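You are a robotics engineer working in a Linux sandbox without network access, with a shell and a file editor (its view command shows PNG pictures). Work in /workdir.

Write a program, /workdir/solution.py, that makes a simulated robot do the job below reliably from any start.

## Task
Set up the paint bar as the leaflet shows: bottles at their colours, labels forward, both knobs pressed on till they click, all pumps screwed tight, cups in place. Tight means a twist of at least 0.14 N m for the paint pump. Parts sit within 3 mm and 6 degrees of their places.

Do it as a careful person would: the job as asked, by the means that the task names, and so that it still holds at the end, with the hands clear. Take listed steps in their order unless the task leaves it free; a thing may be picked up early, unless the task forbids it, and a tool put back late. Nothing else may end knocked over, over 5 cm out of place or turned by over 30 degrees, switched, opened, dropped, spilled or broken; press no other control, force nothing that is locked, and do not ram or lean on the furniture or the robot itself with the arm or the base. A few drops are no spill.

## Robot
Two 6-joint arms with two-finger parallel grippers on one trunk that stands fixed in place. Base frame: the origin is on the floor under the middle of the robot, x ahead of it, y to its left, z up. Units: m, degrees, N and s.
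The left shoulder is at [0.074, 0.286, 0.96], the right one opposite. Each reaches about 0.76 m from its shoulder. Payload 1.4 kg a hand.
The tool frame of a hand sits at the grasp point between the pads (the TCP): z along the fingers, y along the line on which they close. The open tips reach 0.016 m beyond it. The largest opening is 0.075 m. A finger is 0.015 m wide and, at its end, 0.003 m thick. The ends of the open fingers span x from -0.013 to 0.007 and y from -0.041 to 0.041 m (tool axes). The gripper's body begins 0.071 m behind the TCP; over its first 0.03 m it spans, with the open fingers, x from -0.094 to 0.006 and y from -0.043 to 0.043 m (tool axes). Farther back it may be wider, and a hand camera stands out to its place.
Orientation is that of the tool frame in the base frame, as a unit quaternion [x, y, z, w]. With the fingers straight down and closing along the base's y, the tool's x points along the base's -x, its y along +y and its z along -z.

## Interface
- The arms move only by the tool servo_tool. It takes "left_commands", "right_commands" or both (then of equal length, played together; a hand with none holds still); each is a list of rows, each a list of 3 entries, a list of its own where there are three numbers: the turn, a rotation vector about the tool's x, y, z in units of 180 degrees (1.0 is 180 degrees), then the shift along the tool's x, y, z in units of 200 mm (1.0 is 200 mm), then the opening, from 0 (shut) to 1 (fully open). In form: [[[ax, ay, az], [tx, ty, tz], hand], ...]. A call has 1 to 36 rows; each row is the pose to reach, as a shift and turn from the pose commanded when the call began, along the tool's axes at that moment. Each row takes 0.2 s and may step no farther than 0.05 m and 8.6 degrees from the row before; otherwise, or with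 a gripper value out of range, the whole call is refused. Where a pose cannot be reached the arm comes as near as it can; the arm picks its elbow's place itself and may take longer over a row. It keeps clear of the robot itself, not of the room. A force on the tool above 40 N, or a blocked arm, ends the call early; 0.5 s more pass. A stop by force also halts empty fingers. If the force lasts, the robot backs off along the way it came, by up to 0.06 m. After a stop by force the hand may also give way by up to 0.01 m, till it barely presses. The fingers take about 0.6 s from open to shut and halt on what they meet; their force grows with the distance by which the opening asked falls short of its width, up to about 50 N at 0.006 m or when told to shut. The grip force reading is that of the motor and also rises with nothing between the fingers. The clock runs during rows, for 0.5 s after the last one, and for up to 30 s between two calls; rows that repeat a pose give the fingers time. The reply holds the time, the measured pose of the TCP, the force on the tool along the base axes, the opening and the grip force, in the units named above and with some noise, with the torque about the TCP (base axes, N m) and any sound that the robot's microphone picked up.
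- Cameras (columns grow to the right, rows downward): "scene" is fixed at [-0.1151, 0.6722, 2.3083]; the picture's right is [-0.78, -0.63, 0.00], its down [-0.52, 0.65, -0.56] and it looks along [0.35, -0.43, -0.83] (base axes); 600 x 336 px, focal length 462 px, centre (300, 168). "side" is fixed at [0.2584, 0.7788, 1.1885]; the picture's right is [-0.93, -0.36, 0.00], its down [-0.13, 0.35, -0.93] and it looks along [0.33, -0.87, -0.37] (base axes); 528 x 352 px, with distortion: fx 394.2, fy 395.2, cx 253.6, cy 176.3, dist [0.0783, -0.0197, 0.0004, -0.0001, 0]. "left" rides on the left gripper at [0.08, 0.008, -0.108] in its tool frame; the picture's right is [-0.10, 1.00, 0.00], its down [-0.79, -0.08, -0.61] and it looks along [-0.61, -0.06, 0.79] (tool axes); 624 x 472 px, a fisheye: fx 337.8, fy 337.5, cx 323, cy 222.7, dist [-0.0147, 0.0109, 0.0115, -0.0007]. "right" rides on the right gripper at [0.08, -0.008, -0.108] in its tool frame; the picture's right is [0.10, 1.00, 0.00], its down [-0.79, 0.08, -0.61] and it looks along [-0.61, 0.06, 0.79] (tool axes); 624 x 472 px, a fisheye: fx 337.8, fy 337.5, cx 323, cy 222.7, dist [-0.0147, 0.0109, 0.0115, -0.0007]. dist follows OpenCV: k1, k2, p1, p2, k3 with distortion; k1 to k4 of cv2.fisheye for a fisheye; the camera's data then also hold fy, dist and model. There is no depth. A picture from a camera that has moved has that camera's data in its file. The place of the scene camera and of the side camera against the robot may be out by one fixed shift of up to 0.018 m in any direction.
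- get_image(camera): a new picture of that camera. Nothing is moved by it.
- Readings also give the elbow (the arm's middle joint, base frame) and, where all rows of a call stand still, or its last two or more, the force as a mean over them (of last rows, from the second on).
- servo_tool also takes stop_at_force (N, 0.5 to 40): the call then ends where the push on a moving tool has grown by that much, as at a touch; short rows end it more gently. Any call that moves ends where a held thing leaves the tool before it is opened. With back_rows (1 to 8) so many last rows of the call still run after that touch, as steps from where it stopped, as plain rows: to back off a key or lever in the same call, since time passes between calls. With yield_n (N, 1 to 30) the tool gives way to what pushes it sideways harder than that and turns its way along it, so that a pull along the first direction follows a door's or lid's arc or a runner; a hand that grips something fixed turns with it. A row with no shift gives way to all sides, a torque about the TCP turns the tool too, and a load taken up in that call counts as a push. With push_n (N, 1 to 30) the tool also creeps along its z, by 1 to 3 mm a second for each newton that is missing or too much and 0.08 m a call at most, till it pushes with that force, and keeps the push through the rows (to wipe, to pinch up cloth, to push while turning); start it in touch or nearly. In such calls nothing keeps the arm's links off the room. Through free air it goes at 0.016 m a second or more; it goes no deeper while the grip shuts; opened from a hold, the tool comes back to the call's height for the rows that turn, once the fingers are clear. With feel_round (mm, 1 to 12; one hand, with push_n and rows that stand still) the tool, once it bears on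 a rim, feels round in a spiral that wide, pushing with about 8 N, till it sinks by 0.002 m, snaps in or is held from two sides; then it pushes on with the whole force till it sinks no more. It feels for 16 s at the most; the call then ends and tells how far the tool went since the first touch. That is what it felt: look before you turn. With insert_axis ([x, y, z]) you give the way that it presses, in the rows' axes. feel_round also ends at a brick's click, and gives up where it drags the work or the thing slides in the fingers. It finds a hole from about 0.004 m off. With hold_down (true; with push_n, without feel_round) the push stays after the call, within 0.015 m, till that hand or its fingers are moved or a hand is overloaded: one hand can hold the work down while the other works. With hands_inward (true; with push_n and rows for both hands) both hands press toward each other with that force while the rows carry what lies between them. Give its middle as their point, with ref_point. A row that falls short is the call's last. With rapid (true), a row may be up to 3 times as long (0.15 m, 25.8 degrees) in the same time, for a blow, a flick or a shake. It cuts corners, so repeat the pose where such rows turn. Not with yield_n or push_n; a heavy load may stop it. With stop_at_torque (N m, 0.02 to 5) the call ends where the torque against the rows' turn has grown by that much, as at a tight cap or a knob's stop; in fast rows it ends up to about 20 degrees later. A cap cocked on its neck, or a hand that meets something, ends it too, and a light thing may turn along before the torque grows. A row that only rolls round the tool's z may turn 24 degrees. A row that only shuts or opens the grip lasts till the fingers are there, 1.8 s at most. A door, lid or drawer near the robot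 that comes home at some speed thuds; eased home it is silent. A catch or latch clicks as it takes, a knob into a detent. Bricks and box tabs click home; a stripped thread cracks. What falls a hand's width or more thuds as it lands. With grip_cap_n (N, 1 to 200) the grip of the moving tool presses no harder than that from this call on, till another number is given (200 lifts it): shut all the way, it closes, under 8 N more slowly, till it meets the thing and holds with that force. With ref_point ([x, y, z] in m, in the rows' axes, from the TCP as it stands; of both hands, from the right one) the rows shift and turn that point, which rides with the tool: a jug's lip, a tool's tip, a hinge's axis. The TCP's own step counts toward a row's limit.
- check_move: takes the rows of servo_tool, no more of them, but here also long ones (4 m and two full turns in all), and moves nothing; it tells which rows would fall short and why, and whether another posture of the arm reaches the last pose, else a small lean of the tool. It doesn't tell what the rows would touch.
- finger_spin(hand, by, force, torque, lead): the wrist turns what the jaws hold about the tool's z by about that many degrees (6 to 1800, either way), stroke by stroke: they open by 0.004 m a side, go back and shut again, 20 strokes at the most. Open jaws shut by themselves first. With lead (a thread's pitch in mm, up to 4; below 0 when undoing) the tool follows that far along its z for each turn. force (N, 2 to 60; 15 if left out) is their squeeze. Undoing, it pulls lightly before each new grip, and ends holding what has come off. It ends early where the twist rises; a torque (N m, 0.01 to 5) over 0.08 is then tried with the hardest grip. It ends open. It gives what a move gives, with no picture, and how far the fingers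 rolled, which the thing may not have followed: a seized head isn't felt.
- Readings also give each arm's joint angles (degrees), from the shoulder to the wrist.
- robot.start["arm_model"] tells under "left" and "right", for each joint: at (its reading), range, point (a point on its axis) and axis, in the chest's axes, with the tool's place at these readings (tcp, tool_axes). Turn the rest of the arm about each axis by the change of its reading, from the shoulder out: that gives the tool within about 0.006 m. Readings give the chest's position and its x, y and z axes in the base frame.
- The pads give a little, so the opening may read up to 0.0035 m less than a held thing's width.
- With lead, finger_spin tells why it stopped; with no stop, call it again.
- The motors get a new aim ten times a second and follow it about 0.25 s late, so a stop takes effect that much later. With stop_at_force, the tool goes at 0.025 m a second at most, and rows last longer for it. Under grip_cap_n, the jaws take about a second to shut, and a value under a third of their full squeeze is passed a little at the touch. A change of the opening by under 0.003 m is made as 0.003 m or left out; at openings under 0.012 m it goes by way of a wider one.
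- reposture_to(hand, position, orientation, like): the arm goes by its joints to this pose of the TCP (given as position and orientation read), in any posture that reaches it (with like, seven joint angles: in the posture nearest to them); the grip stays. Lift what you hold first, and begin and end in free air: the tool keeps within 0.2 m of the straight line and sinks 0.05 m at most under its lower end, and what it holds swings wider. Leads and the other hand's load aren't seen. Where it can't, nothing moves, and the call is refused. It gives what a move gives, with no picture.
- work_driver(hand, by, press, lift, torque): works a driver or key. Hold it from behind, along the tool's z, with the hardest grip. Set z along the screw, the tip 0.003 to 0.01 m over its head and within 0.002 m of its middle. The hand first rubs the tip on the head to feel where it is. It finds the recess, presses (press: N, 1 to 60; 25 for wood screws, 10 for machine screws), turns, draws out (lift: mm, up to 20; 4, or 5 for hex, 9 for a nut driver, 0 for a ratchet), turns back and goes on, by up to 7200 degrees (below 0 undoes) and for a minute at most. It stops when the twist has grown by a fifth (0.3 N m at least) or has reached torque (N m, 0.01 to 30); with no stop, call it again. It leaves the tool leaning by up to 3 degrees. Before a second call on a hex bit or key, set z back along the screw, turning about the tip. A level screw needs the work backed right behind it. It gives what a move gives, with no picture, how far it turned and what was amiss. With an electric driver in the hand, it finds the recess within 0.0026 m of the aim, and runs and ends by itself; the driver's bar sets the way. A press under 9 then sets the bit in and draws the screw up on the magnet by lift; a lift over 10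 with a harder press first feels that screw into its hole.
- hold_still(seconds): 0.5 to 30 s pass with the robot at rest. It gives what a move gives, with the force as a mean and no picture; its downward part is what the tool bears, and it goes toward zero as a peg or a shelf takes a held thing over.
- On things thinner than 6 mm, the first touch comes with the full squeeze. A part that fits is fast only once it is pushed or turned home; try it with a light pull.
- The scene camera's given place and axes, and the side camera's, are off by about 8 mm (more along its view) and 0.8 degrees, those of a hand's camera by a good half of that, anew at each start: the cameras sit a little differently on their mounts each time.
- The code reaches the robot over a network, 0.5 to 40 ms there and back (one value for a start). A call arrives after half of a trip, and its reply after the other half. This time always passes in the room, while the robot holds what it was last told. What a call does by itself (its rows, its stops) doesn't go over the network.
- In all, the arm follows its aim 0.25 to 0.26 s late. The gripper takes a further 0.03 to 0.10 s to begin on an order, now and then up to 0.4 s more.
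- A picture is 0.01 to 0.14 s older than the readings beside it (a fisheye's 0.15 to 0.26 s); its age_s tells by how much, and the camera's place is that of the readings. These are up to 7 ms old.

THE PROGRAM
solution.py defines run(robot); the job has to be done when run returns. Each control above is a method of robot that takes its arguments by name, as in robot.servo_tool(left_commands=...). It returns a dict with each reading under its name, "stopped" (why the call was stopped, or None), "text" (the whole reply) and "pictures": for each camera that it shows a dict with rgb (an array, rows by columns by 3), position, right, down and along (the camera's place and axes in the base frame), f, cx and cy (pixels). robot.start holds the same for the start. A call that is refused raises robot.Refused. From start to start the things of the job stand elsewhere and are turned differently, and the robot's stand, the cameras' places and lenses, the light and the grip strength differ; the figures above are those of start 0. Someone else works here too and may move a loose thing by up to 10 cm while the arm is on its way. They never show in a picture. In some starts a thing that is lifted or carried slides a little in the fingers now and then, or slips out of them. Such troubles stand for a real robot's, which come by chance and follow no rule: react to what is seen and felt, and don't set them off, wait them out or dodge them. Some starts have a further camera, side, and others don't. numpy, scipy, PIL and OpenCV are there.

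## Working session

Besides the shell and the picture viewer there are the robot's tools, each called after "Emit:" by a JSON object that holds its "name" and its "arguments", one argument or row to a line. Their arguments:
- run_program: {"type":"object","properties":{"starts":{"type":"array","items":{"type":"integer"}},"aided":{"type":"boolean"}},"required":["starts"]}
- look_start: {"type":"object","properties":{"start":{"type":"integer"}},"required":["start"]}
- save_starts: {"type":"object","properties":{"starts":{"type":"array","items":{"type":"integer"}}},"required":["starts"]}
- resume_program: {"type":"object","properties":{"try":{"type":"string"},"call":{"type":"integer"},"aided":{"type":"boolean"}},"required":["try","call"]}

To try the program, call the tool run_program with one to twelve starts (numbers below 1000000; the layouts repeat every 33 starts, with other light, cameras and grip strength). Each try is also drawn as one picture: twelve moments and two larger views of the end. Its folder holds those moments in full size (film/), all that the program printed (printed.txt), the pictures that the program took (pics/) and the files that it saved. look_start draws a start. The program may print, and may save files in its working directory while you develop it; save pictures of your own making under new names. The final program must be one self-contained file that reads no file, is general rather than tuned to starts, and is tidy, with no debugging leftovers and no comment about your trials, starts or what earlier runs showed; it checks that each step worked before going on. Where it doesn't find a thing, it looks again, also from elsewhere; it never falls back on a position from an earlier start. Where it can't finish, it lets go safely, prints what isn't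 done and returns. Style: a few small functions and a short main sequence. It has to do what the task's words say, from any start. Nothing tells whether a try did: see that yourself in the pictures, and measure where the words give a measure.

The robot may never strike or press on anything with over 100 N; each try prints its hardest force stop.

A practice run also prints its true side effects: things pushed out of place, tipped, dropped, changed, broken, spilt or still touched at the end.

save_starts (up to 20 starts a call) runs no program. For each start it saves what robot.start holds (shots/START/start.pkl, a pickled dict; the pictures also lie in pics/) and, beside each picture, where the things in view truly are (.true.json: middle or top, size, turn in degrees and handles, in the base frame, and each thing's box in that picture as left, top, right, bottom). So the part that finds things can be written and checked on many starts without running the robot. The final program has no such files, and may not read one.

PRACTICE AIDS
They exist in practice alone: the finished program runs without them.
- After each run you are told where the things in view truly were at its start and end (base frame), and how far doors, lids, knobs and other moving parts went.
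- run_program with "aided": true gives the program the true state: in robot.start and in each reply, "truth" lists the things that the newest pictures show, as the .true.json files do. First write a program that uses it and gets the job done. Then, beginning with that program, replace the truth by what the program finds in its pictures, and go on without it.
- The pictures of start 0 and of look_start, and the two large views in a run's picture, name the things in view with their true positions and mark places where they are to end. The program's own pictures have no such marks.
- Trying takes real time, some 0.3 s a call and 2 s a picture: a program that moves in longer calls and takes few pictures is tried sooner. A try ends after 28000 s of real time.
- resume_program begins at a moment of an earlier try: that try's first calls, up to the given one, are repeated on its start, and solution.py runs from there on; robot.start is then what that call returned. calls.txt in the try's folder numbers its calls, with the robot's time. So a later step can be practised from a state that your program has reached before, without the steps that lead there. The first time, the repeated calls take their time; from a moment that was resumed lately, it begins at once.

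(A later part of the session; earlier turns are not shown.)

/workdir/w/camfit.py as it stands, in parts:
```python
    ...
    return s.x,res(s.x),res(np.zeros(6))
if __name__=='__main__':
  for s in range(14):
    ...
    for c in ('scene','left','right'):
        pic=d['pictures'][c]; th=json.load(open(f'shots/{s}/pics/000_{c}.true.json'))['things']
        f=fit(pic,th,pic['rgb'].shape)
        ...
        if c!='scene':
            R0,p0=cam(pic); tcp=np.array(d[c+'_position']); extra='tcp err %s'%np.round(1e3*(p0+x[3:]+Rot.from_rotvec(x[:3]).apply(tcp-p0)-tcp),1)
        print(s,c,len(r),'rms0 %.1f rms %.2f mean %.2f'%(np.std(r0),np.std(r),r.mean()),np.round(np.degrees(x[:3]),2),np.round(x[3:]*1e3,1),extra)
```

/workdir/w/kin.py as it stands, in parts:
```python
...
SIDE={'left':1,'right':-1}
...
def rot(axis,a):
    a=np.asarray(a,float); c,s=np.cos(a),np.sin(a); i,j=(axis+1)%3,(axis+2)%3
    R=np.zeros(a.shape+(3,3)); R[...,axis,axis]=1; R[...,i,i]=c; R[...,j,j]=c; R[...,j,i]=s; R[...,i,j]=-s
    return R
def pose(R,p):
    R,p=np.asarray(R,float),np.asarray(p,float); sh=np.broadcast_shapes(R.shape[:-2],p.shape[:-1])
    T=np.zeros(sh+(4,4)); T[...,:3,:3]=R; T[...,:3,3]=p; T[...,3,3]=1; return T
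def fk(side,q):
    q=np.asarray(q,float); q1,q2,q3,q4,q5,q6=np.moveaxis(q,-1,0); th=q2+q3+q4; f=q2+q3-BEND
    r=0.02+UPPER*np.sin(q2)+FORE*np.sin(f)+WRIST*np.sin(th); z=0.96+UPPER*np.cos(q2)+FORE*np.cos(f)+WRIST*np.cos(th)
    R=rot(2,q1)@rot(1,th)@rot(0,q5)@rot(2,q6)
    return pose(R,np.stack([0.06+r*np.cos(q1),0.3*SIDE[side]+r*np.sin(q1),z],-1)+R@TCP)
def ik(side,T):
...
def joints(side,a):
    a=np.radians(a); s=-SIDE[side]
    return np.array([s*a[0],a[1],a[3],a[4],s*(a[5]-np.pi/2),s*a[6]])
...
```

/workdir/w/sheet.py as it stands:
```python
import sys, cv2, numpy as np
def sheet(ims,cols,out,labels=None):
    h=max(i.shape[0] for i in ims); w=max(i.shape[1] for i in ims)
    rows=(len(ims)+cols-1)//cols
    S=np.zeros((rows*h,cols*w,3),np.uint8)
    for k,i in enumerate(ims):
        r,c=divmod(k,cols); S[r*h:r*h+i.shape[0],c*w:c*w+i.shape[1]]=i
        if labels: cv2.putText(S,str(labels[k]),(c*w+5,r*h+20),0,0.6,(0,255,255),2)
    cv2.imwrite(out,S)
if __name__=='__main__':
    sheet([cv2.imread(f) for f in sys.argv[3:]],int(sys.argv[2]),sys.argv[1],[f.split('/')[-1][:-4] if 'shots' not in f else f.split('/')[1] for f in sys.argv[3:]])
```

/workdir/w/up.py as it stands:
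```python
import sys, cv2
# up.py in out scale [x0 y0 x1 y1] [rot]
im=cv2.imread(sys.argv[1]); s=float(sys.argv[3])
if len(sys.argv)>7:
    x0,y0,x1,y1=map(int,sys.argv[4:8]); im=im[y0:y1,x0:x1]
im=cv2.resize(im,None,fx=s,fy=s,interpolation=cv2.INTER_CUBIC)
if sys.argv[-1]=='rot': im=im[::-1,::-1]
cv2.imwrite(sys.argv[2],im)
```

```bash
cd /workdir; cat > w/dev.py <<'E'
import sys,os,time,pickle
import numpy as np
from kin import *
def inv(T):
    R=np.swapaxes(T[...,:3,:3],-1,-2); return pose(R,-(R@T[...,:3,3:])[...,0])
def rv(R): return Rot.from_matrix(R).as_rotvec()
def tool(p,az,tilt=0,roll=0):
    return pose(rot(2,np.radians(az))@rot(1,np.pi-np.radians(tilt))@rot(2,np.radians(roll)),p)
class Rig:
    def __init__(s,robot): s.robot=robot; s.r=robot.start; s.grip={k:1.0 if robot.start[k+'_width']>0.07 else 0.0 for k in SIDE}; s.log=[]
    def T(s,side): return pose(Rot.from_quat(s.r[side+'_orientation']).as_matrix(),s.r[side+'_position'])
    def q(s,side): return joints(side,s.r[side+'_joint angles'])
    def rows(s,side,Ts,**kw):
        T0=inv(s.T(side)); rows=[]
        for T in Ts:
            D=T0@T; rows.append([(rv(D[:3,:3])/np.pi).tolist(),(D[:3,3]/0.2).tolist(),s.grip[side]])
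        t=time.time(); s.r=s.robot.servo_tool(**{side+'_commands':rows},**kw); s.dt=time.time()-t
        return s.r
    def move(s,side,T,step=0.03,ang=7,**kw):
        while True:
            q0=ik(side,s.T(side)); q1=ik(side,T); P=fk(side,np.linspace(q0,q1,50))
            L=np.linalg.norm(np.diff(P[:,:3,3],axis=0),axis=1).max()*49; A=np.degrees(np.linalg.norm(rv(np.swapaxes(P[:-1,:3,:3],1,2)@P[1:,:3,:3]),axis=1).max()*49)
            n=int(max(L/step,A/ang))+1
            Ts=fk(side,np.linspace(q0,q1,n+1))[1:]
            s.rows(side,Ts[:36],**kw)
            if n<=36 or s.r['stopped']: return s.r
    def line(s,side,T,step=0.01,ang=5,hold=0,**kw):
        T0=s.T(side); w=rv(T0[:3,:3].T@T[:3,:3]); d=T[:3,3]-T0[:3,3]
        n=min(36-hold,int(max(np.linalg.norm(d)/step,np.degrees(np.linalg.norm(w))/ang))+1)
        return s.rows(side,[pose(T0[:3,:3]@Rot.from_rotvec(w*k/n).as_matrix(),T0[:3,3]+d*k/n) for k in list(range(1,n+1))+[n]*hold],**kw)
    def shift(s,side,d,**kw):
        T=s.T(side); T[:3,3]+=d; return s.line(side,T,**kw)
    def hand(s,side,g,n=1,**kw):
        s.grip[side]=g; return s.rows(side,[s.T(side)]*n,**kw)
    def err(s,side,T):
        M=s.T(side); return 'err %s %s'%(np.round((M-T)[:3,3]*1e3,1),np.round(np.degrees(rv(M[:3,:3]@T[:3,:3].T)),2))
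    def state(s,side):
        r=s.r; return 't %.1f p %s F %s M %s w %.4f g %.1f stop %s %s'%(r['t'],r[side+'_position'],r[side+'_contact_force'],r[side+'_ft_torque'],r[side+'_width'],r[side+'_grasp_force'],r['stopped'],r.get('sound',''))
    def pic(s,cam,tag=''):
        t=time.time(); r=s.robot.get_image(camera=cam); s.dt=time.time()-t
        s.log.append(dict(tag=tag,cam=cam,pic=dict(r['pictures'][cam]),truth=r.get('truth'),r={k:v for k,v in s.r.items() if k!='pictures'}))
        return r
    def save(s,name): pickle.dump(s.log,open(name,'wb'))
E
cat > solution.py <<'E'
import sys,os,time
def run(robot):
    print(os.getcwd(), os.listdir('.'), os.path.exists('/workdir/w/dev.py'), os.cpu_count(), sys.version, os.getuid())
    print([a for a in dir(robot) if not a.startswith('_')])
    sys.path.insert(0,'/workdir/w')
    from dev import Rig,tool,ik,np
    g=Rig(robot)
    print(robot.start.get('truth'))
    for side,T in [('left',tool([0.35,0.3,1.02],0,20)),('right',tool([0.40,-0.25,1.0],20,20)),('right',tool([0.55,-0.12,0.98],10,45)),('right',tool([0.58,-0.10,1.0],0,30)),('right',tool([0.60,-0.05,0.96],0,30,0))]:
        print(np.degrees(ik(side,T)).round())
        r=g.move(side,T); print(g.dt,g.err(side,T),g.state(side), list(r['pictures']))
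        r=g.line(side,T); print(g.dt,g.err(side,T))
        r=g.line(side,T); print(g.dt,g.err(side,T))
        r=g.pic(side); print(g.dt)
    print(g.r['text']); print(r['text']); print(list(r))
    g.save('log.pkl')
E
```

```text
(no output)
```

Emit:
{"name": "run_program", "arguments": {
  "starts": [0],
  "aided": true
}}

```text
start 0: the program ran to its end; ended at 19 s after 20 calls; force stops 0; side effects: none; picture: runs/003_start0/film.png
truly, at the start (base frame, m): paint bar base middle [0.553, -0.079, 0.816], turned -95.0 degrees; white paint bottle middle [0.726, 0.201, 0.808], turned -83.0 degrees; portion cup middle [0.46, 0.313, 0.762], turned -90.0 degrees; yellow paint bottle middle [0.535, 0.225, 0.814], turned -94.0 degrees; portion cup middle [0.457, 0.204, 0.762], turned 136.0 degrees; red paint bottle middle [0.717, 0.285, 0.808], turned -167.0 degrees; portion cup middle [0.39, 0.313, 0.762], turned -90.0 degrees; blue paint bottle middle [0.535, 0.313, 0.814], turned -96.0 degrees; portion cup middle [0.372, 0.199, 0.762], turned 154.0 degrees; neck plate middle [0.511, -0.309, 0.758], turned 2.0 degrees; cup rail middle [0.51, 0.137, 0.754], turned 0.0 degrees; paint pump middle [0.424, -0.411, 0.761], turned -14.0 degrees; paint pump middle [0.486, -0.473, 0.823], turned 2.0 degrees; paint pump middle [0.591, -0.43, 0.761], turned -67.0 degrees; paint pump middle [0.727, -0.374, 0.755], turned -25.0 degrees; post knob middle [0.463, -0.357, 0.755], turned 37.0 degrees
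truly, at the end (base frame, m): paint bar base middle [0.553, -0.079, 0.816], turned -95.0 degrees; white paint bottle middle [0.726, 0.201, 0.808], turned -83.0 degrees; portion cup middle [0.46, 0.313, 0.762], turned -90.0 degrees; yellow paint bottle middle [0.535, 0.225, 0.814], turned -94.0 degrees; portion cup middle [0.457, 0.204, 0.762], turned 136.0 degrees; red paint bottle middle [0.717, 0.285, 0.808], turned -167.0 degrees; portion cup middle [0.39, 0.313, 0.762], turned -90.0 degrees; blue paint bottle middle [0.535, 0.313, 0.814], turned -96.0 degrees; portion cup middle [0.372, 0.199, 0.762], turned 154.0 degrees; neck plate middle [0.511, -0.309, 0.758], turned 2.0 degrees; cup rail middle [0.51, 0.137, 0.754], turned 0.0 degrees; paint pump middle [0.424, -0.411, 0.761], turned -14.0 degrees; paint pump middle [0.486, -0.473, 0.823], turned 2.0 degrees; paint pump middle [0.591, -0.43, 0.761], turned -67.0 degrees; paint pump middle [0.727, -0.374, 0.755], turned -25.0 degrees; post knob middle [0.463, -0.357, 0.755], turned 37.0 degrees
02] w 0.0750 g 0.2 stop None  []
0.5538127422332764 err [-0.5 -0.1 -0.1] [ 0.25 -0.17 -0.07]
0.5767552852630615 err [-0.6  0.5  0. ] [-0.13 -0.17  0.09]
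1.1421246528625488
[  8.   7.  92.  61.  -4. -11.]
2.3503406047821045 err [-2.6 -1.6 -0.7] [-0.56  0.25  0.15] t 7.2 p [0.3974, -0.2516, 0.9993] F [0.0, 0.0, 0.7] M [-0.01, -0.01, 0.0] w 0.0750 g 0.2 stop None  []
0.7871158123016357 err [-1.1 -0.3 -0.1] [ 0.    0.   -0.12]
0.5913548469543457 err [-0.2  0.1 -0.4] [ 0.    0.   -0.12]
1.995814323425293
[22. 26. 82. 28.  9.  9.]
1.5921530723571777 err [ 1.1 -0.8  2.7] [0.51 0.31 0.41] t 10.5 p [0.5511, -0.1208, 0.9827] F [-0.5, -0.4, -0.1] M [-0.03, 0.02, 0.05] w 0.0750 g 0.0 stop None  []
0.6152949333190918 err [2.8 2.2 2.8] [ 0.1  -0.81 -0.18]
0.6134779453277588 err [1.3 1.2 1.5] [ 0.02 -0.35 -0.07]
0.9581608772277832
[ 23.  75. -17.  95.  11.  20.]
1.5755536556243896 err [-32.7 -14.4 -26.9] [-0.42  1.62  0.24] t 13.9 p [0.5473, -0.1144, 0.9731] F [1.8, 0.9, 2.4] M [0.0, 0.0, 0.01] w 0.0750 g 0.0 stop None  []
1.0870294570922852 err [-14.7  -6.7 -13.1] [ 0.03  0.45 -0.11]
0.597191572189331 err [-15.1  -6.9 -18.1] [-0.33  1.18 -0.09]
0.9708831310272217
[ 27.  86. -29.  96.  13.  24.]
0.9382450580596924 err [-53.4 -25.8 -21.2] [ 0.47 -1.21  0.01] t 16.9 p [0.5466, -0.0758, 0.9388] F [3.1, 1.0, 0.7] M [0.01, 0.05, -0.01] w 0.0750 g 0.1 stop None  []
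1.0648601055145264 err [-25.9 -12.7  -0.5] [ 0.97 -2.16 -0.09]
0.5714340209960938 err [-27.4 -14.2  -6.5] [ 0.5  -1.21 -0.1 ]
1.0727548599243164
t: 18.9
left_position: [0.3493, 0.3008, 1.0202]
left_orientation: [-0.002, 0.984, -0.001, 0.175]
left_contact_force: [0.4, 0.2, 0.0]
left_ft_torque: [-0.03, -0.01, -0.02]
left_width: 0.075
left_grasp_force: 0.1
left_joint angles: [-0.2, -4.8, 0.0, 99.9, 64.6, 89.9, 0.0]
left_elbow: [0.0579, 0.2999, 1.2231]
right_position: [0.5726, -0.0642, 0.9535]
right_orientation: [0.002, 0.963, 0.004, 0.269]
right_contact_force: [-1.2, -0.8, -1.8]
right_ft_torque: [0.03, -0.02, 0.05]
right_width: 0.075
right_grasp_force: 0.1
right_joint angles: [26.8, 61.1, 0.0, 20.3, 70.0, 103.2, 23.7]
right_elbow: [0.284, -0.187, 1.088]
right hand out of reach, approached as far as the arm can: row 1 (row 1: the arm can't take that pose from this posture; short by 0.008 m and 1.0 degrees)
right joints allow a turn about the tool's z of: [90.0, 0.0]
chest position: [0.0, -0.0, 0.9601]
chest axes: [[1.0, 0.0, 0.0], [0.0, 1.0, 0.0], [0.0, 0.0, 1.0]]
taken
['stopped', 'text', 'taken', 'truth', 'pictures']
```

```bash
cd /workdir; ls -R runs/003_start0 | head -50; head -c 1500 runs/003_start0/printed.txt; echo; sed -n 4,8p runs/003_start0/printed.txt | cut -c1-300; cat runs/003_start0/calls.txt | head; ls
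```

```text
runs/003_start0:
calls.txt
film
film.png
log.pkl
pics
printed.txt
solution.py

runs/003_start0/film:
00_0s.png
01_0s.png
02_7s.png
03_7s.png
04_7s.png
05_14s.png
06_14s.png
07_19s.png
08_19s.png
09_19s.png
10_19s.png
11_19s.png

runs/003_start0/pics:
000_left.json
000_left.png
000_right.json
000_right.png
000_scene.json
000_scene.png
000_side.json
000_side.png
004_left.json
004_left.png
009_right.json
009_right.png
013_right.json
013_right.png
018_right.json
018_right.png
023_right.json
023_right.png
/workdir/runs/003_start0 ['.link', 'solution.py', 'printed.txt', 'pics'] True 2 3.13.15 (main, Aug  5 2026, 12:25:43) [GCC 15.3.0] 1000
['Refused', 'start']
[{'name': 'paint bar base', 'centre': [0.553, -0.079, 0.816], 'size': [0.312, 0.134, 0.152], 'yaw': -95.0, 'tilt': 0, 'foot_top_z': [0.74, 0.891]}, {'name': 'white paint bottle', 'centre': [0.726, 0.201, 0.808], 'size': [0.048, 0.048, 0.136], 'yaw': -83.0, 'tilt': 0, 'foot_top_z': [0.74, 0.876]}, {'name': 'portion cup', 'centre': [0.46, 0.313, 0.762], 'size': [0.038, 0.038, 0.032], 'yaw': -90.0, 'tilt': 0, 'foot_top_z': [0.746, 0.778]}, {'name': 'yellow paint bottle', 'centre': [0.535, 0.225, 0.814], 'size': [0.048, 0.048, 0.136], 'yaw': -94.0, 'tilt': 0, 'foot_top_z': [0.746, 0.882]}, {'name': 'portion cup', 'centre': [0.457, 0.204, 0.762], 'size': [0.038, 0.038, 0.032], 'yaw': 136.0, 'tilt': 0, 'foot_top_z': [0.746, 0.778]}, {'name': 'red paint bottle', 'centre': [0.717, 0.285, 0.808], 'size': [0.048, 0.048, 0.136], 'yaw': -167.0, 'tilt': 0, 'foot_top_z': [0.74, 0.876]}, {'name': 'portion cup', 'centre': [0.39, 0.313, 0.762], 'size': [0.038, 0.038, 0.032], 'yaw': -90.0, 'tilt': 0, 'foot_top_z': [0.746, 0.778]}, {'name': 'blue paint bottle', 'centre': [0.535, 0.313, 0.814], 'size': [0.048, 0.048, 0.136], 'yaw':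 -96.0, 'tilt': 0, 'foot_top_z': [0.746, 0.882]}, {'name': 'portion cup', 'centre': [0.372, 0.199, 0.762], 'size': [0.038, 0.038, 0.032], 'yaw': 154.0, 'tilt': 0, 'foot_top_z': [0.746, 0.778]}, {'name': 'neck plate
[  0.  -4. 100.  65.  -0.   0.]
2.0976972579956055 err [ 2.1 -0.6 -2.1] [0.09 0.55 0.13] t 2.8 p [0.3521, 0.2994, 1.0179] F [1.9, -0.2, 1.5] M [-0.01, 0.02, 0.02] w 0.0750 g 0.2 stop None  []
0.5538127422332764 err [-0.5 -0.1 -0.1] [ 0.25 -0.17 -0.07]
0.5767552852630615 err [-0.6  0.5  0. ] [-0.13 -0.17  0.09]
1.1421246528625488
1 2.8 s servo_tool
2 3.5 s servo_tool
3 4.2 s servo_tool
4 4.2 s get_image
5 7.2 s servo_tool
6 7.9 s servo_tool
7 8.6 s servo_tool
8 8.6 s get_image
9 10.5 s servo_tool
10 11.3 s servo_tool
pics
runs
shots
solution.py
start0
w
```

View /workdir/runs/003_start0/film.png

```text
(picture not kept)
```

```bash
cd /workdir; P=runs/003_start0/pics; python3 w/up.py $P/023_right.png w/a.png 3 90 0 520 330 rot; python3 w/up.py $P/009_right.png w/b.png 2.2 rot; python3 w/up.py $P/013_right.png w/c.png 4 200 100 440 320 rot
```

```text
(no output)
```

View /workdir/w/a.png

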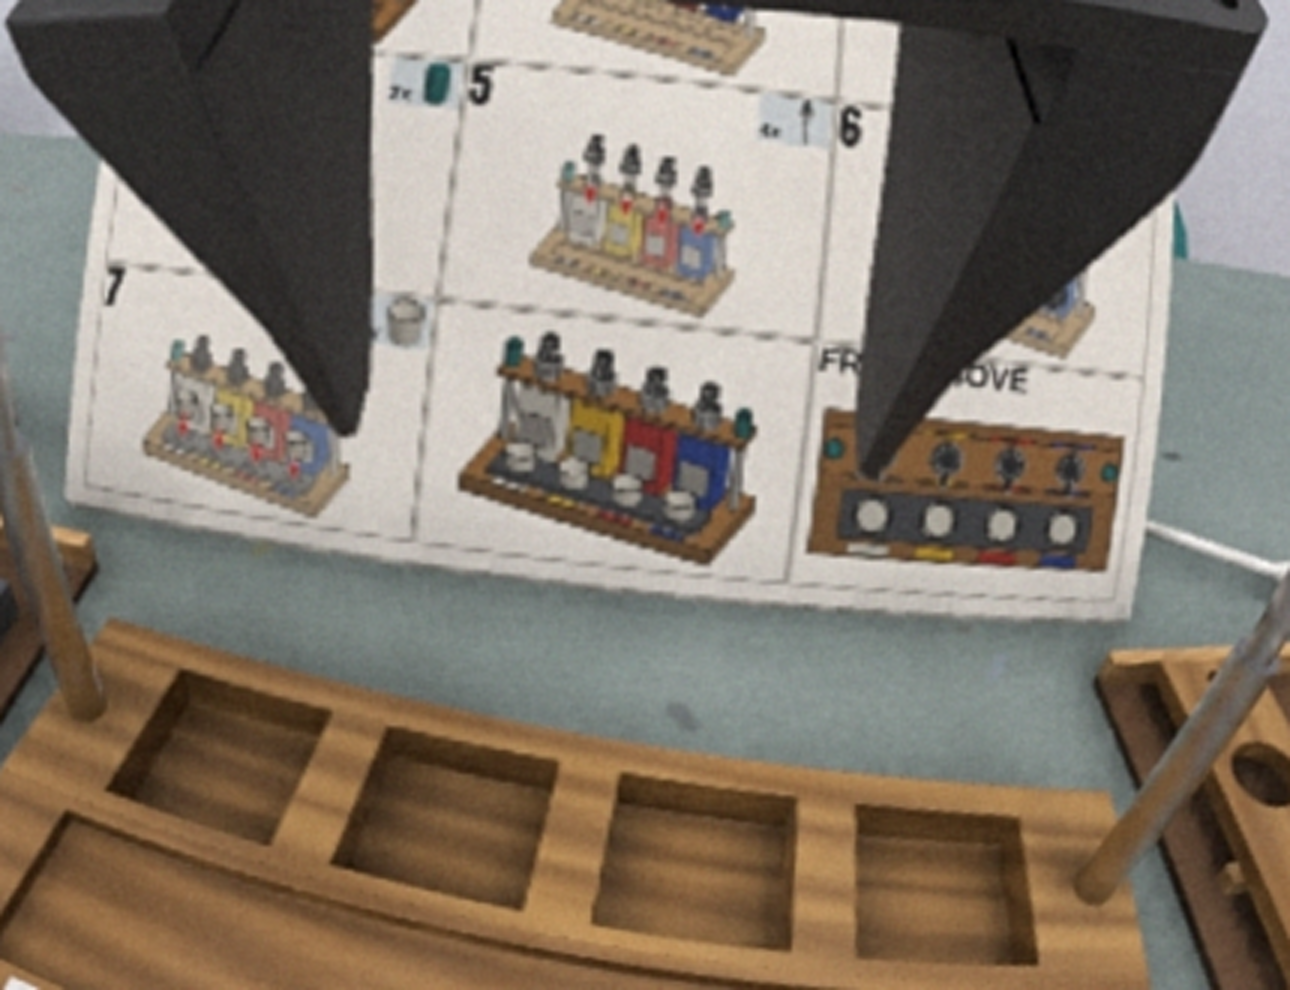

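View /workdir/w/b.png

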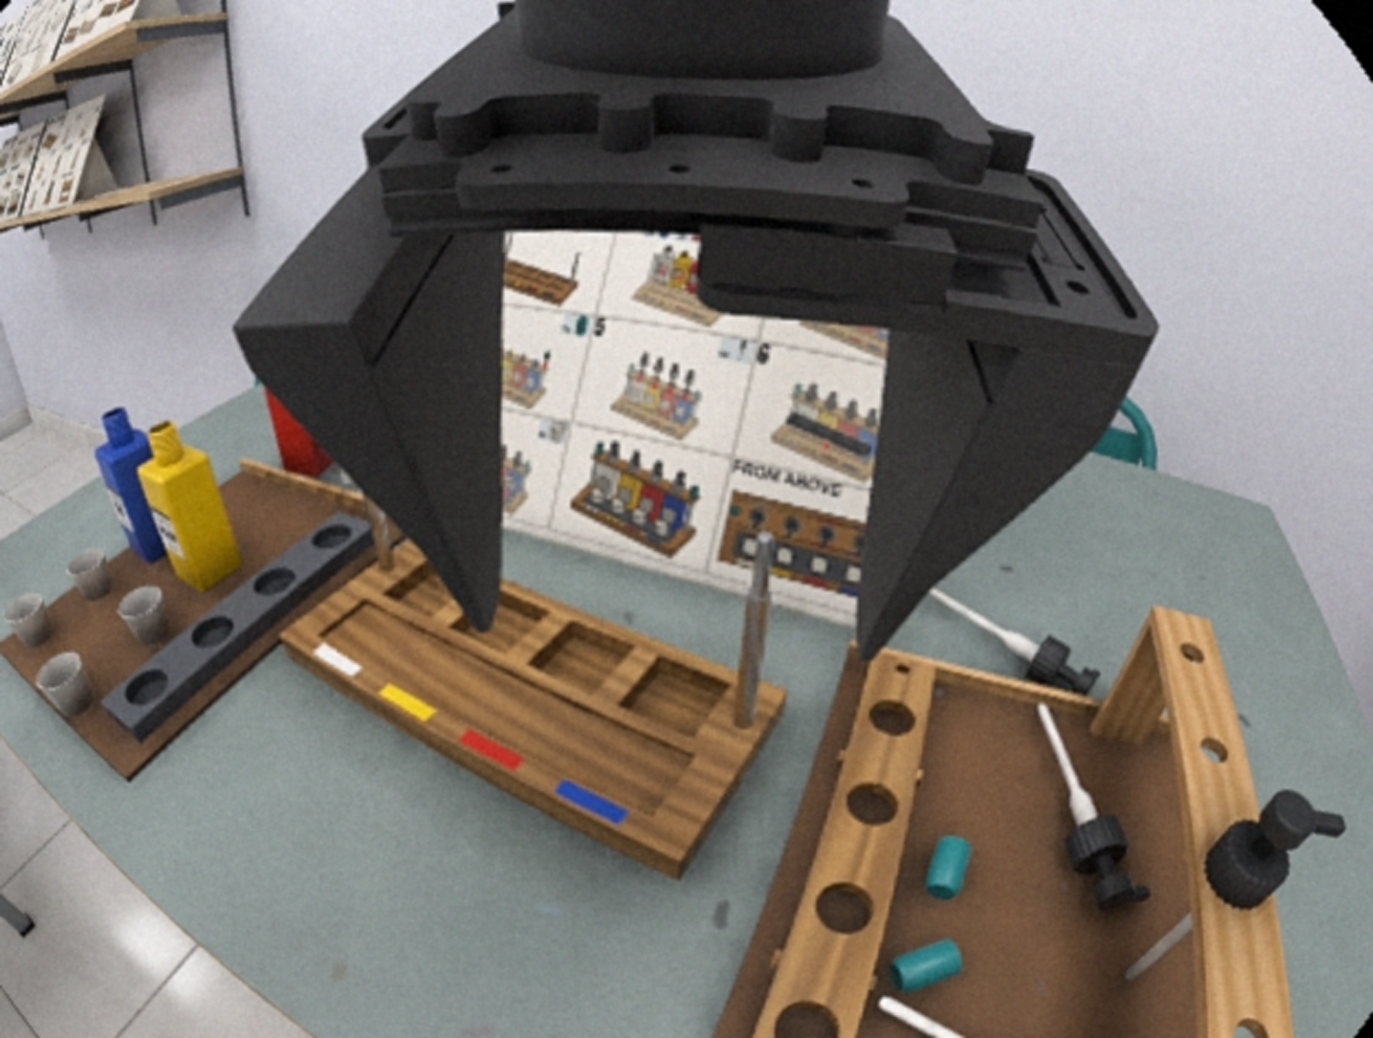

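```bash
cd /workdir; cat > solution.py <<'E'
import sys,os,time
def run(robot):
    sys.path.insert(0,'/workdir/w')
    from dev import Rig,tool,ik,fk,np,pose,rot,SIDE
    t0=time.time()
    g=Rig(robot)
    base=[t for t in robot.start['truth'] if 'base' in t['name']][0]
    c=np.array(base['centre']); c[2]=0.76
    rng=np.random.default_rng(1)
    lo=np.radians([-100,-20,25,-80,-75,-110]); hi=np.radians([100,100,150,83,75,110])
    park={'left':tool([0.25,0.5,1.0],30,10),'right':tool([0.25,-0.5,1.0],-30,10)}
    for s in SIDE: g.move(s,park[s])
    g.pic('scene')
    for side in SIDE:
        Q=rng.uniform(lo,hi,(400000,6)); T=fk(side,Q)
        cam=(T@[0.08,0,-0.108,1])[:,:3]; back=(T@[-0.094,0,-0.07,1])[:,:3]; p=T[:,:3,3]
        d=np.einsum('nij,ni->nj',T[:,:3,:3],c-cam); dist=np.linalg.norm(d,axis=1); d/=dist[:,None]
        ok=(p[:,2]>0.93)&(p[:,2]<1.08)&(cam[:,2]>0.95)&(cam[:,0]>0.24)&(back[:,2]>0.95)&(p[:,0]<c[0]+0.03)&(back[:,0]<c[0]+0.06)&(p[:,0]>0.27)&(d@[-0.33,0,0.94]>0.94)&(T[:,2,2]<-0.35)&(dist<0.42)&(p[:,1]*SIDE[side]>-0.2)
        Q=Q[ok]; pick=[0]
        print(side,len(Q))
        for k in range(17): pick.append(np.argmax(np.linalg.norm(Q[:,None]-Q[pick],axis=2).min(1)))
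        Q=list(Q[pick])
        while Q:
            q=Q.pop(np.argmin([np.linalg.norm(a-g.q(side)) for a in Q])); T=fk(side,q)
            P=fk(side,np.linspace(g.q(side),q,20))
            if P[:,2,3].min()<0.92 or (P@[0.08,0,-0.108,1])[:,2].min()<0.93 or P[:,0,3].max()>c[0]+0.08: print('skip'); continue
            g.move(side,T,step=0.04,ang=8); g.pic(side)
        g.move(side,park[side])
    g.save('log.pkl'); print('wall',t0,time.time())
E
```

```text
(no output)
```

Emit:
{"name": "run_program", "arguments": {
  "starts": [0,13,2],
  "aided": true
}}

```text
start 0: the program ran to its end; ended at 92 s after 75 calls; force stops 0; side effects: none; picture: runs/004_start0/film.png
truly, at the start (base frame, m): paint bar base middle [0.553, -0.079, 0.816], turned -95.0 degrees; white paint bottle middle [0.726, 0.201, 0.808], turned -83.0 degrees; portion cup middle [0.46, 0.313, 0.762], turned -90.0 degrees; yellow paint bottle middle [0.535, 0.225, 0.814], turned -94.0 degrees; portion cup middle [0.457, 0.204, 0.762], turned 136.0 degrees; red paint bottle middle [0.717, 0.285, 0.808], turned -167.0 degrees; portion cup middle [0.39, 0.313, 0.762], turned -90.0 degrees; blue paint bottle middle [0.535, 0.313, 0.814], turned -96.0 degrees; portion cup middle [0.372, 0.199, 0.762], turned 154.0 degrees; neck plate middle [0.511, -0.309, 0.758], turned 2.0 degrees; cup rail middle [0.51, 0.137, 0.754], turned 0.0 degrees; paint pump middle [0.424, -0.411, 0.761], turned -14.0 degrees; paint pump middle [0.486, -0.473, 0.823], turned 2.0 degrees; paint pump middle [0.591, -0.43, 0.761], turned -67.0 degrees; paint pump middle [0.727, -0.374, 0.755], turned -25.0 degrees; post knob middle [0.463, -0.357, 0.755], turned 37.0 degrees
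truly, at the end (base frame, m): paint bar base middle [0.553, -0.079, 0.816], turned -95.0 degrees; white paint bottle middle [0.726, 0.201, 0.808], turned -83.0 degrees; portion cup middle [0.46, 0.313, 0.762], turned -90.0 degrees; yellow paint bottle middle [0.535, 0.225, 0.814], turned -94.0 degrees; portion cup middle [0.457, 0.204, 0.762], turned 136.0 degrees; red paint bottle middle [0.717, 0.285, 0.808], turned -167.0 degrees; portion cup middle [0.39, 0.313, 0.762], turned -90.0 degrees; blue paint bottle middle [0.535, 0.313, 0.814], turned -96.0 degrees; portion cup middle [0.372, 0.199, 0.762], turned 154.0 degrees; neck plate middle [0.511, -0.309, 0.758], turned 2.0 degrees; cup rail middle [0.51, 0.137, 0.754], turned 0.0 degrees; paint pump middle [0.424, -0.411, 0.761], turned -14.0 degrees; paint pump middle [0.486, -0.473, 0.823], turned 2.0 degrees; paint pump middle [0.591, -0.43, 0.761], turned -67.0 degrees; paint pump middle [0.727, -0.374, 0.755], turned -25.0 degrees; post knob middle [0.463, -0.357, 0.755], turned 37.0 degrees
left 258
skip
right 375
wall 1798550095.9534938 1798550210.7719035

start 13: the program ran to its end; ended at 86 s after 69 calls; force stops 0; side effects: none; picture: runs/004_start13/film.png
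truly, at the start (base frame, m): paint bar base middle [0.491, 0.194, 0.816], turned 155.0 degrees; white paint bottle middle [0.625, 0.475, 0.814], turned -85.0 degrees; portion cup middle [0.458, 0.589, 0.762], turned 152.0 degrees; yellow paint bottle middle [0.524, 0.468, 0.814], turned -179.0 degrees; portion cup middle [0.46, 0.483, 0.762], turned -90.0 degrees; red paint bottle middle [0.717, 0.513, 0.808], turned -136.0 degrees; portion cup middle [0.39, 0.563, 0.762], turned -90.0 degrees; blue paint bottle middle [0.535, 0.563, 0.814], turned -96.0 degrees; portion cup middle [0.372, 0.465, 0.762], turned 33.0 degrees; neck plate middle [0.511, -0.048, 0.758], turned 0.0 degrees; cup rail middle [0.51, 0.387, 0.754], turned 0.0 degrees; paint pump middle [0.418, -0.235, 0.761], turned -168.0 degrees; paint pump middle [0.479, -0.21, 0.823], turned 0.0 degrees; paint pump middle [0.533, -0.254, 0.761], turned 123.0 degrees; paint pump middle [0.662, -0.176, 0.761], turned -78.0 degrees; post knob middle [0.397, -0.147, 0.755], turned -88.0 degrees
truly, at the end (base frame, m): paint bar base middle [0.491, 0.194, 0.816], turned 155.0 degrees; white paint bottle middle [0.625, 0.475, 0.814], turned -85.0 degrees; portion cup middle [0.458, 0.589, 0.762], turned 152.0 degrees; yellow paint bottle middle [0.524, 0.468, 0.814], turned -179.0 degrees; portion cup middle [0.46, 0.483, 0.762], turned -90.0 degrees; red paint bottle middle [0.717, 0.513, 0.808], turned -136.0 degrees; portion cup middle [0.39, 0.563, 0.762], turned -90.0 degrees; blue paint bottle middle [0.535, 0.563, 0.814], turned -96.0 degrees; portion cup middle [0.372, 0.465, 0.762], turned 33.0 degrees; neck plate middle [0.511, -0.048, 0.758], turned 0.0 degrees; cup rail middle [0.51,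 0.387, 0.754], turned 0.0 degrees; paint pump middle [0.418, -0.235, 0.761], turned -168.0 degrees; paint pump middle [0.479, -0.21, 0.823], turned 0.0 degrees; paint pump middle [0.533, -0.254, 0.761], turned 123.0 degrees; paint pump middle [0.662, -0.176, 0.761], turned -78.0 degrees; post knob middle [0.397, -0.147, 0.755], turned -88.0 degrees
left 433
skip
right 177
skip
skip
skip
wall 1798550096.1362052 1798550204.6748672

start 2: the program ran to its end; ended at 83 s after 67 calls; force stops 0; side effects: none; picture: runs/004_start2/film.png
truly, at the start (base frame, m): paint bar base middle [0.453, -0.077, 0.816], turned -90.0 degrees; white paint bottle middle [0.618, 0.222, 0.808], turned 54.0 degrees; portion cup middle [0.36, 0.313, 0.762], turned -90.0 degrees; yellow paint bottle middle [0.434, 0.201, 0.814], turned 4.0 degrees; portion cup middle [0.372, 0.199, 0.762], turned -8.0 degrees; red paint bottle middle [0.525, 0.313, 0.814], turned -87.0 degrees; portion cup middle [0.29, 0.313, 0.762], turned -90.0 degrees; blue paint bottle middle [0.435, 0.313, 0.814], turned -96.0 degrees; portion cup middle [0.266, 0.232, 0.762], turned -149.0 degrees; neck plate middle [0.421, -0.294, 0.758], turned -1.0 degrees; cup rail middle [0.41, 0.137, 0.754], turned 0.0 degrees; paint pump middle [0.283, -0.49, 0.761], turned 94.0 degrees; paint pump middle [0.43, -0.493, 0.755], turned -13.0 degrees; paint pump middle [0.475, -0.4, 0.761], turned 5.0 degrees; paint pump middle [0.572, -0.417, 0.762], turned -48.0 degrees; post knob middle [0.336, -0.383, 0.755], turned -118.0 degrees
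truly, at the end (base frame, m): paint bar base middle [0.453, -0.077, 0.816], turned -90.0 degrees; white paint bottle middle [0.618, 0.222, 0.808], turned 54.0 degrees; portion cup middle [0.36, 0.313, 0.762], turned -90.0 degrees; yellow paint bottle middle [0.434, 0.201, 0.814], turned 4.0 degrees; portion cup middle [0.372, 0.199, 0.762], turned -8.0 degrees; red paint bottle middle [0.525, 0.313, 0.814], turned -87.0 degrees; portion cup middle [0.29, 0.313, 0.762], turned -90.0 degrees; blue paint bottle middle [0.435, 0.313, 0.814], turned -96.0 degrees; portion cup middle [0.266, 0.232, 0.762], turned -149.0 degrees; neck plate middle [0.421, -0.294, 0.758], turned -1.0 degrees; cup rail middle [0.41, 0.137, 0.754], turned 0.0 degrees; paint pump middle [0.283, -0.49, 0.761], turned 94.0 degrees; paint pump middle [0.43, -0.493, 0.755], turned -13.0 degrees; paint pump middle [0.475, -0.4, 0.761], turned 5.0 degrees; paint pump middle [0.572, -0.417, 0.762], turned -48.0 degrees; post knob middle [0.336, -0.383, 0.755], turned -118.0 degrees
left 275
skip
skip
skip
right 309
skip
skip
wall 1798550094.3403072 1798550200.027981
```

```bash
cd /workdir; python3 - <<'E'
import sys; sys.path.insert(0,'w')
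from sheet import *; import pickle
L=pickle.load(open('runs/004_start0/log.pkl','rb'))
ims=[cv2.resize(l['pic']['rgb'][::-1,::-1,::-1],None,fx=.5,fy=.5,interpolation=cv2.INTER_AREA) for l in L[1:]]
sheet(ims,6,'w/a.png',list(range(1,len(L))))
E
```

```text
(no output)
```

View /workdir/w/a.png

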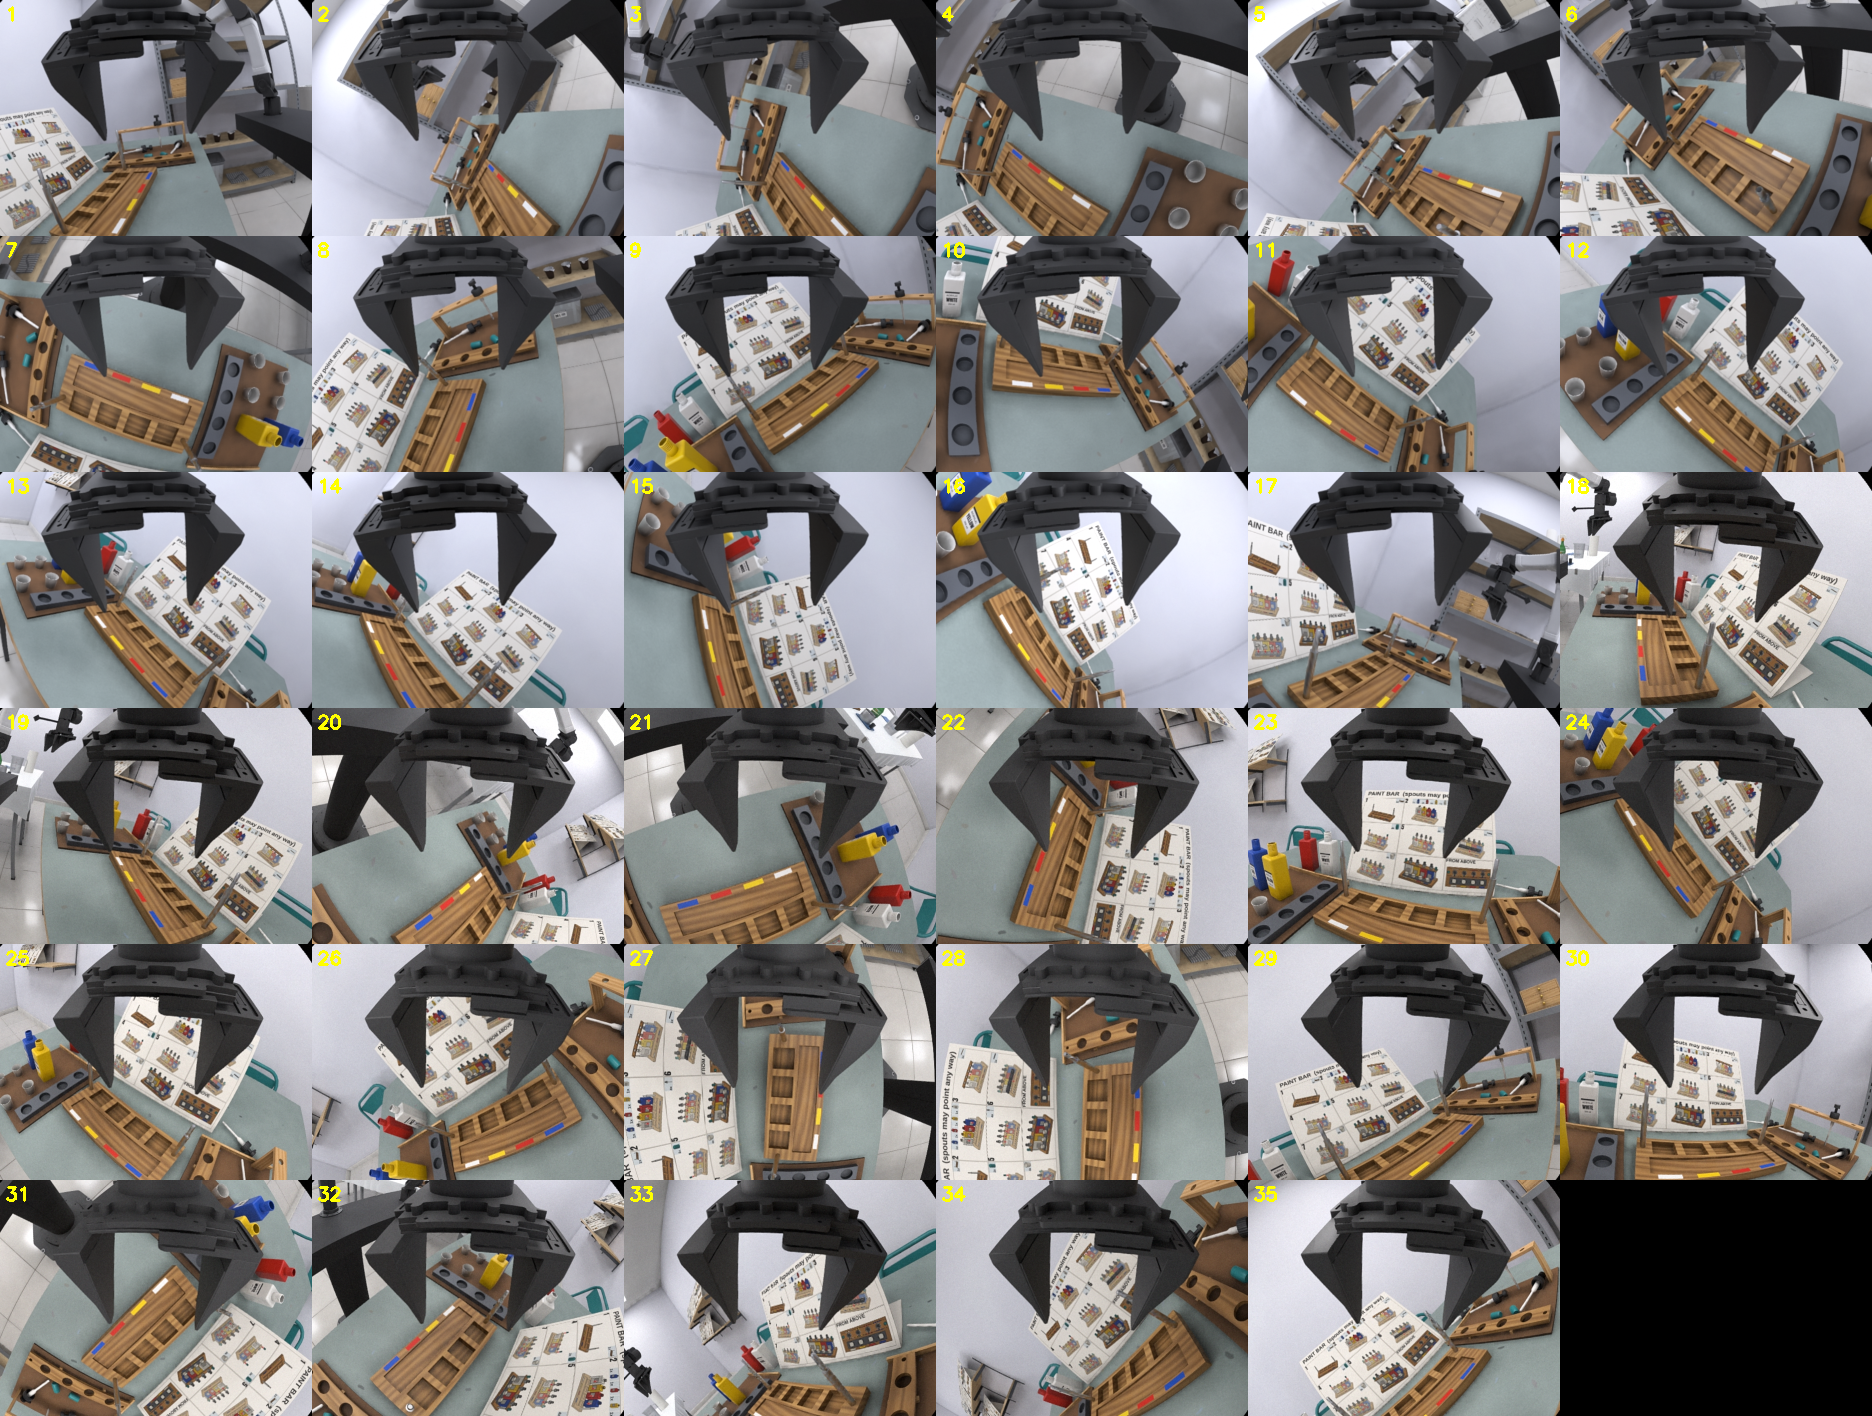

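```bash
cd /workdir; cat > w/sfm.py <<'E'
import sys,pickle,cv2,numpy as np,itertools
sys.path.insert(0,'/workdir/w')
from dev import *
from camfit import proj,cam
from scipy.optimize import least_squares
from scipy.sparse import lil_matrix
def rays(pic,uv):
    m=(uv-[pic['cx'],pic['cy']])/[pic['f'],pic['fy']]; td=np.linalg.norm(m,axis=-1)+1e-12; th=td.copy(); k=pic['dist']
    for _ in range(8): th=td/(1+k[0]*th**2+k[1]*th**4+k[2]*th**6+k[3]*th**8)
    return np.concatenate([m*(np.sin(th)/td)[...,None],np.cos(th)[...,None]],-1)
def build(L):
    sift=cv2.SIFT_create(contrastThreshold=0.015,enable_precise_upscale=True)
    F=[]; masks={}
    for c in('left','right'):
        S=np.array([l['pic']['rgb'].mean(2) for l in L if l['cam']==c]); m=(np.percentile(S,90,axis=0)<125).astype(np.uint8)
        masks[c]=1-cv2.dilate(m,np.ones((13,13)))
    for l in L:
        k,d=sift.detectAndCompute(cv2.cvtColor(l['pic']['rgb'],cv2.COLOR_RGB2GRAY),masks[l['cam']])
        uv=np.array([p.pt for p in k]); d=np.sqrt(d/d.sum(1,keepdims=True)); R,p=cam(l['pic'])
        F.append((uv,d,rays(l['pic'],uv)@R.T,p))
    par={}
    def find(a):
        while par.setdefault(a,a)!=a: a=par[a]
        return a
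    for i,j in itertools.combinations(range(len(L)),2):
        S=F[i][1]@F[j][1].T; b=S.argmax(1); s=np.sort(S,1)[:,-2:]; ok=((2-2*s[:,1])<0.6*(2-2*s[:,0]))&(S.argmax(0)[b]==np.arange(len(b)))
        a=np.nonzero(ok)[0]; b=b[ok]
        if len(a)<15: continue
        r1,r2=rays(L[i]['pic'],F[i][0][a]),rays(L[j]['pic'],F[j][0][b])
        E,m=cv2.findEssentialMat(r1[:,:2]/r1[:,2:],r2[:,:2]/r2[:,2:],np.eye(3),cv2.RANSAC,0.999,0.003)
        if m is None or m.sum()<14: continue
        for u,v in zip(a[m[:,0]>0],b[m[:,0]>0]): par[find((i,u))]=find((j,v))
    tr={}
    for a in list(par): tr.setdefault(find(a),[]).append(a)
    tr=[t for t in tr.values() if len(t)>=3 and len({a for a,_ in t})==len(t)]
    X=[];obs=[]
    for t in tr:
        A=np.zeros((3,3));b=np.zeros(3)
        for i,u in t:
            d=F[i][2][u]; M=np.eye(3)-np.outer(d,d); A+=M; b+=M@F[i][3]
        x=np.linalg.solve(A+1e-6*np.eye(3),b)
        cs=[(x-F[i][3])@F[i][2][u]/np.linalg.norm(x-F[i][3]) for i,u in t]
        if min(cs)<np.cos(0.16) or min(np.linalg.norm(x-F[i][3]) for i,u in t)<0.08: continue
        obs+=[(i,len(X),*F[i][0][u]) for i,u in t]; X.append(x)
    return np.array(X),np.array(obs)
def ba(L,X,obs):
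    n=len(L); R=np.array([cam(l['pic'])[0] for l in L]); P=np.array([cam(l['pic'])[1] for l in L]); R0,P0=R.copy(),P.copy()
    ci,pi=obs[:,0].astype(int),obs[:,1].astype(int); pic=L[0]['pic']
    D=np.array([rays(L[i]['pic'],uv) for i,uv in zip(ci,obs[:,2:])])
    e1=np.cross(D,[0,1,0]); e1/=np.linalg.norm(e1,axis=1,keepdims=True); E=np.stack([e1,np.cross(D,e1)],1)
    import scipy.sparse as sp, scipy.sparse.linalg as sl
    for it,c in enumerate([30,20,10,10,5,5,3,3,2,2,1,1,1,1,1,.7,.7,.7,.7,.7]):
        v=X[pi]-P[ci]; d=np.linalg.norm(v,axis=1); Ew=np.einsum('nij,nkj->nki',R[ci],E)*338/d[:,None,None]
        r=np.einsum('nki,ni->nk',Ew,v); w=1/np.sqrt(1+(r**2).sum(1)/c**2)
        J=np.concatenate([np.cross(Ew,v[:,None]),-Ew,Ew],2)*w[:,None,None]
        cols=np.concatenate([6*ci[:,None]+np.arange(6),6*n+3*pi[:,None]+np.arange(3)],1)
        A=sp.csr_matrix((J.ravel(),(np.repeat(np.arange(2*len(r)),9),np.repeat(cols,2,0).ravel())),shape=(2*len(r),6*n+3*len(X)))
        pw=np.r_[np.tile([1/.07**2]*3+[1/.01**2]*3,n)*.25,np.ones(3*len(X))*3]
        pr=np.r_[np.c_[rv(R@np.swapaxes(R0,1,2)),P-P0].ravel(),np.zeros(3*len(X))]
        dx=sl.spsolve((A.T@A+sp.diags(pw)).tocsc(),-(A.T@(r*w[:,None]).ravel())-pw*pr)
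        dc=dx[:6*n].reshape(n,6); R=Rot.from_rotvec(dc[:,:3]).as_matrix()@R; P=P+dc[:,3:]; X=X+dx[6*n:].reshape(-1,3)
    e=np.linalg.norm(r,axis=1); print('median',np.median(e),'inl',np.bincount(ci[e<1],minlength=n))
    return R,P,X,np.bincount(ci[e<1],minlength=n)
if __name__=='__main__':
    L=[l for l in pickle.load(open(sys.argv[1]+'/log.pkl','rb')) if l['cam'] in SIDE]
    X,obs=build(L); print(len(X),len(obs)); R,P,X,cnt=ba(L,X,obs)
    pickle.dump((R,P,X,cnt),open(sys.argv[1]+'/sfm.pkl','wb'))
    for l,r,p,c in zip(L,R,P,cnt):
        R0,p0=cam(l['pic']); s=l['cam']; T=pose(Rot.from_quat(l['r'][s+'_orientation']).as_matrix(),l['r'][s+'_position'])
        Tt=pose(r,p)@inv(pose(R0,p0))@T; D=inv(T)@Tt
        print(s[0],c,np.degrees(joints(s,l['r'][s+'_joint angles'])).round(),'tool',np.degrees(rv(D[:3,:3])).round(1),(D[:3,3]*1e3).round(),'world',np.degrees(rv(Tt[:3,:3]@T[:3,:3].T)).round(1),((Tt-T)[:3,3]*1e3).round())
E
time python3 w/sfm.py runs/004_start0
```

```text
2026 12688/workdir/w/sfm.py:53: RuntimeWarning: divide by zero encountered in divide
  v=X[pi]-P[ci]; d=np.linalg.norm(v,axis=1); Ew=np.einsum('nij,nkj->nki',R[ci],E)*338/d[:,None,None]
numpy/_core/numeric.py:1753: RuntimeWarning: invalid value encountered in multiply
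  multiply(a1, b2, out=cp0)
numpy/_core/numeric.py:1754: RuntimeWarning: invalid value encountered in multiply
  tmp = np.multiply(a2, b1, out=...)
numpy/_core/numeric.py:1756: RuntimeWarning: invalid value encountered in multiply
  multiply(a2, b0, out=cp1)
numpy/_core/numeric.py:1757: RuntimeWarning: invalid value encountered in multiply
  multiply(a0, b2, out=tmp)
numpy/_core/numeric.py:1759: RuntimeWarning: invalid value encountered in multiply
  multiply(a0, b1, out=cp2)
numpy/_core/numeric.py:1760: RuntimeWarning: invalid value encountered in multiply
  multiply(a1, b0, out=tmp)
/workdir/w/sfm.py:60: MatrixRankWarning: Matrix is exactly singular
  dx=sl.spsolve((A.T@A+sp.diags(pw)).tocsc(),-(A.T@(r*w[:,None]).ravel())-pw*pr)
numpy/linalg/_linalg.py:2431: RuntimeWarning: invalid value encountered in det
  r = _umath_linalg.det(a, signature=signature)
Traceback (most recent call last):
  File "/workdir/w/sfm.py", line 66, in <module>
    X,obs=build(L); print(len(X),len(obs)); R,P,X,cnt=ba(L,X,obs)
                                                      ~~^^^^^^^^^
  File "/workdir/w/sfm.py", line 59, in ba
    pr=np.r_[np.c_[rv(R@np.swapaxes(R0,1,2)),P-P0].ravel(),np.zeros(3*len(X))]
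                   ~~^^^^^^^^^^^^^^^^^^^^^^^
  File "/workdir/w/dev.py", line 6, in rv
    def rv(R): return Rot.from_matrix(R).as_rotvec()
                      ~~~~~~~~~~~~~~~^^^
  File "scipy/spatial/transform/_rotation.pyx", line 1159, in scipy.spatial.transform._rotation.Rotation.from_matrix
numpy.linalg.LinAlgError: SVD did not converge

real	0m28.132s
user	0m48.881s
sys	0m0.887s
```

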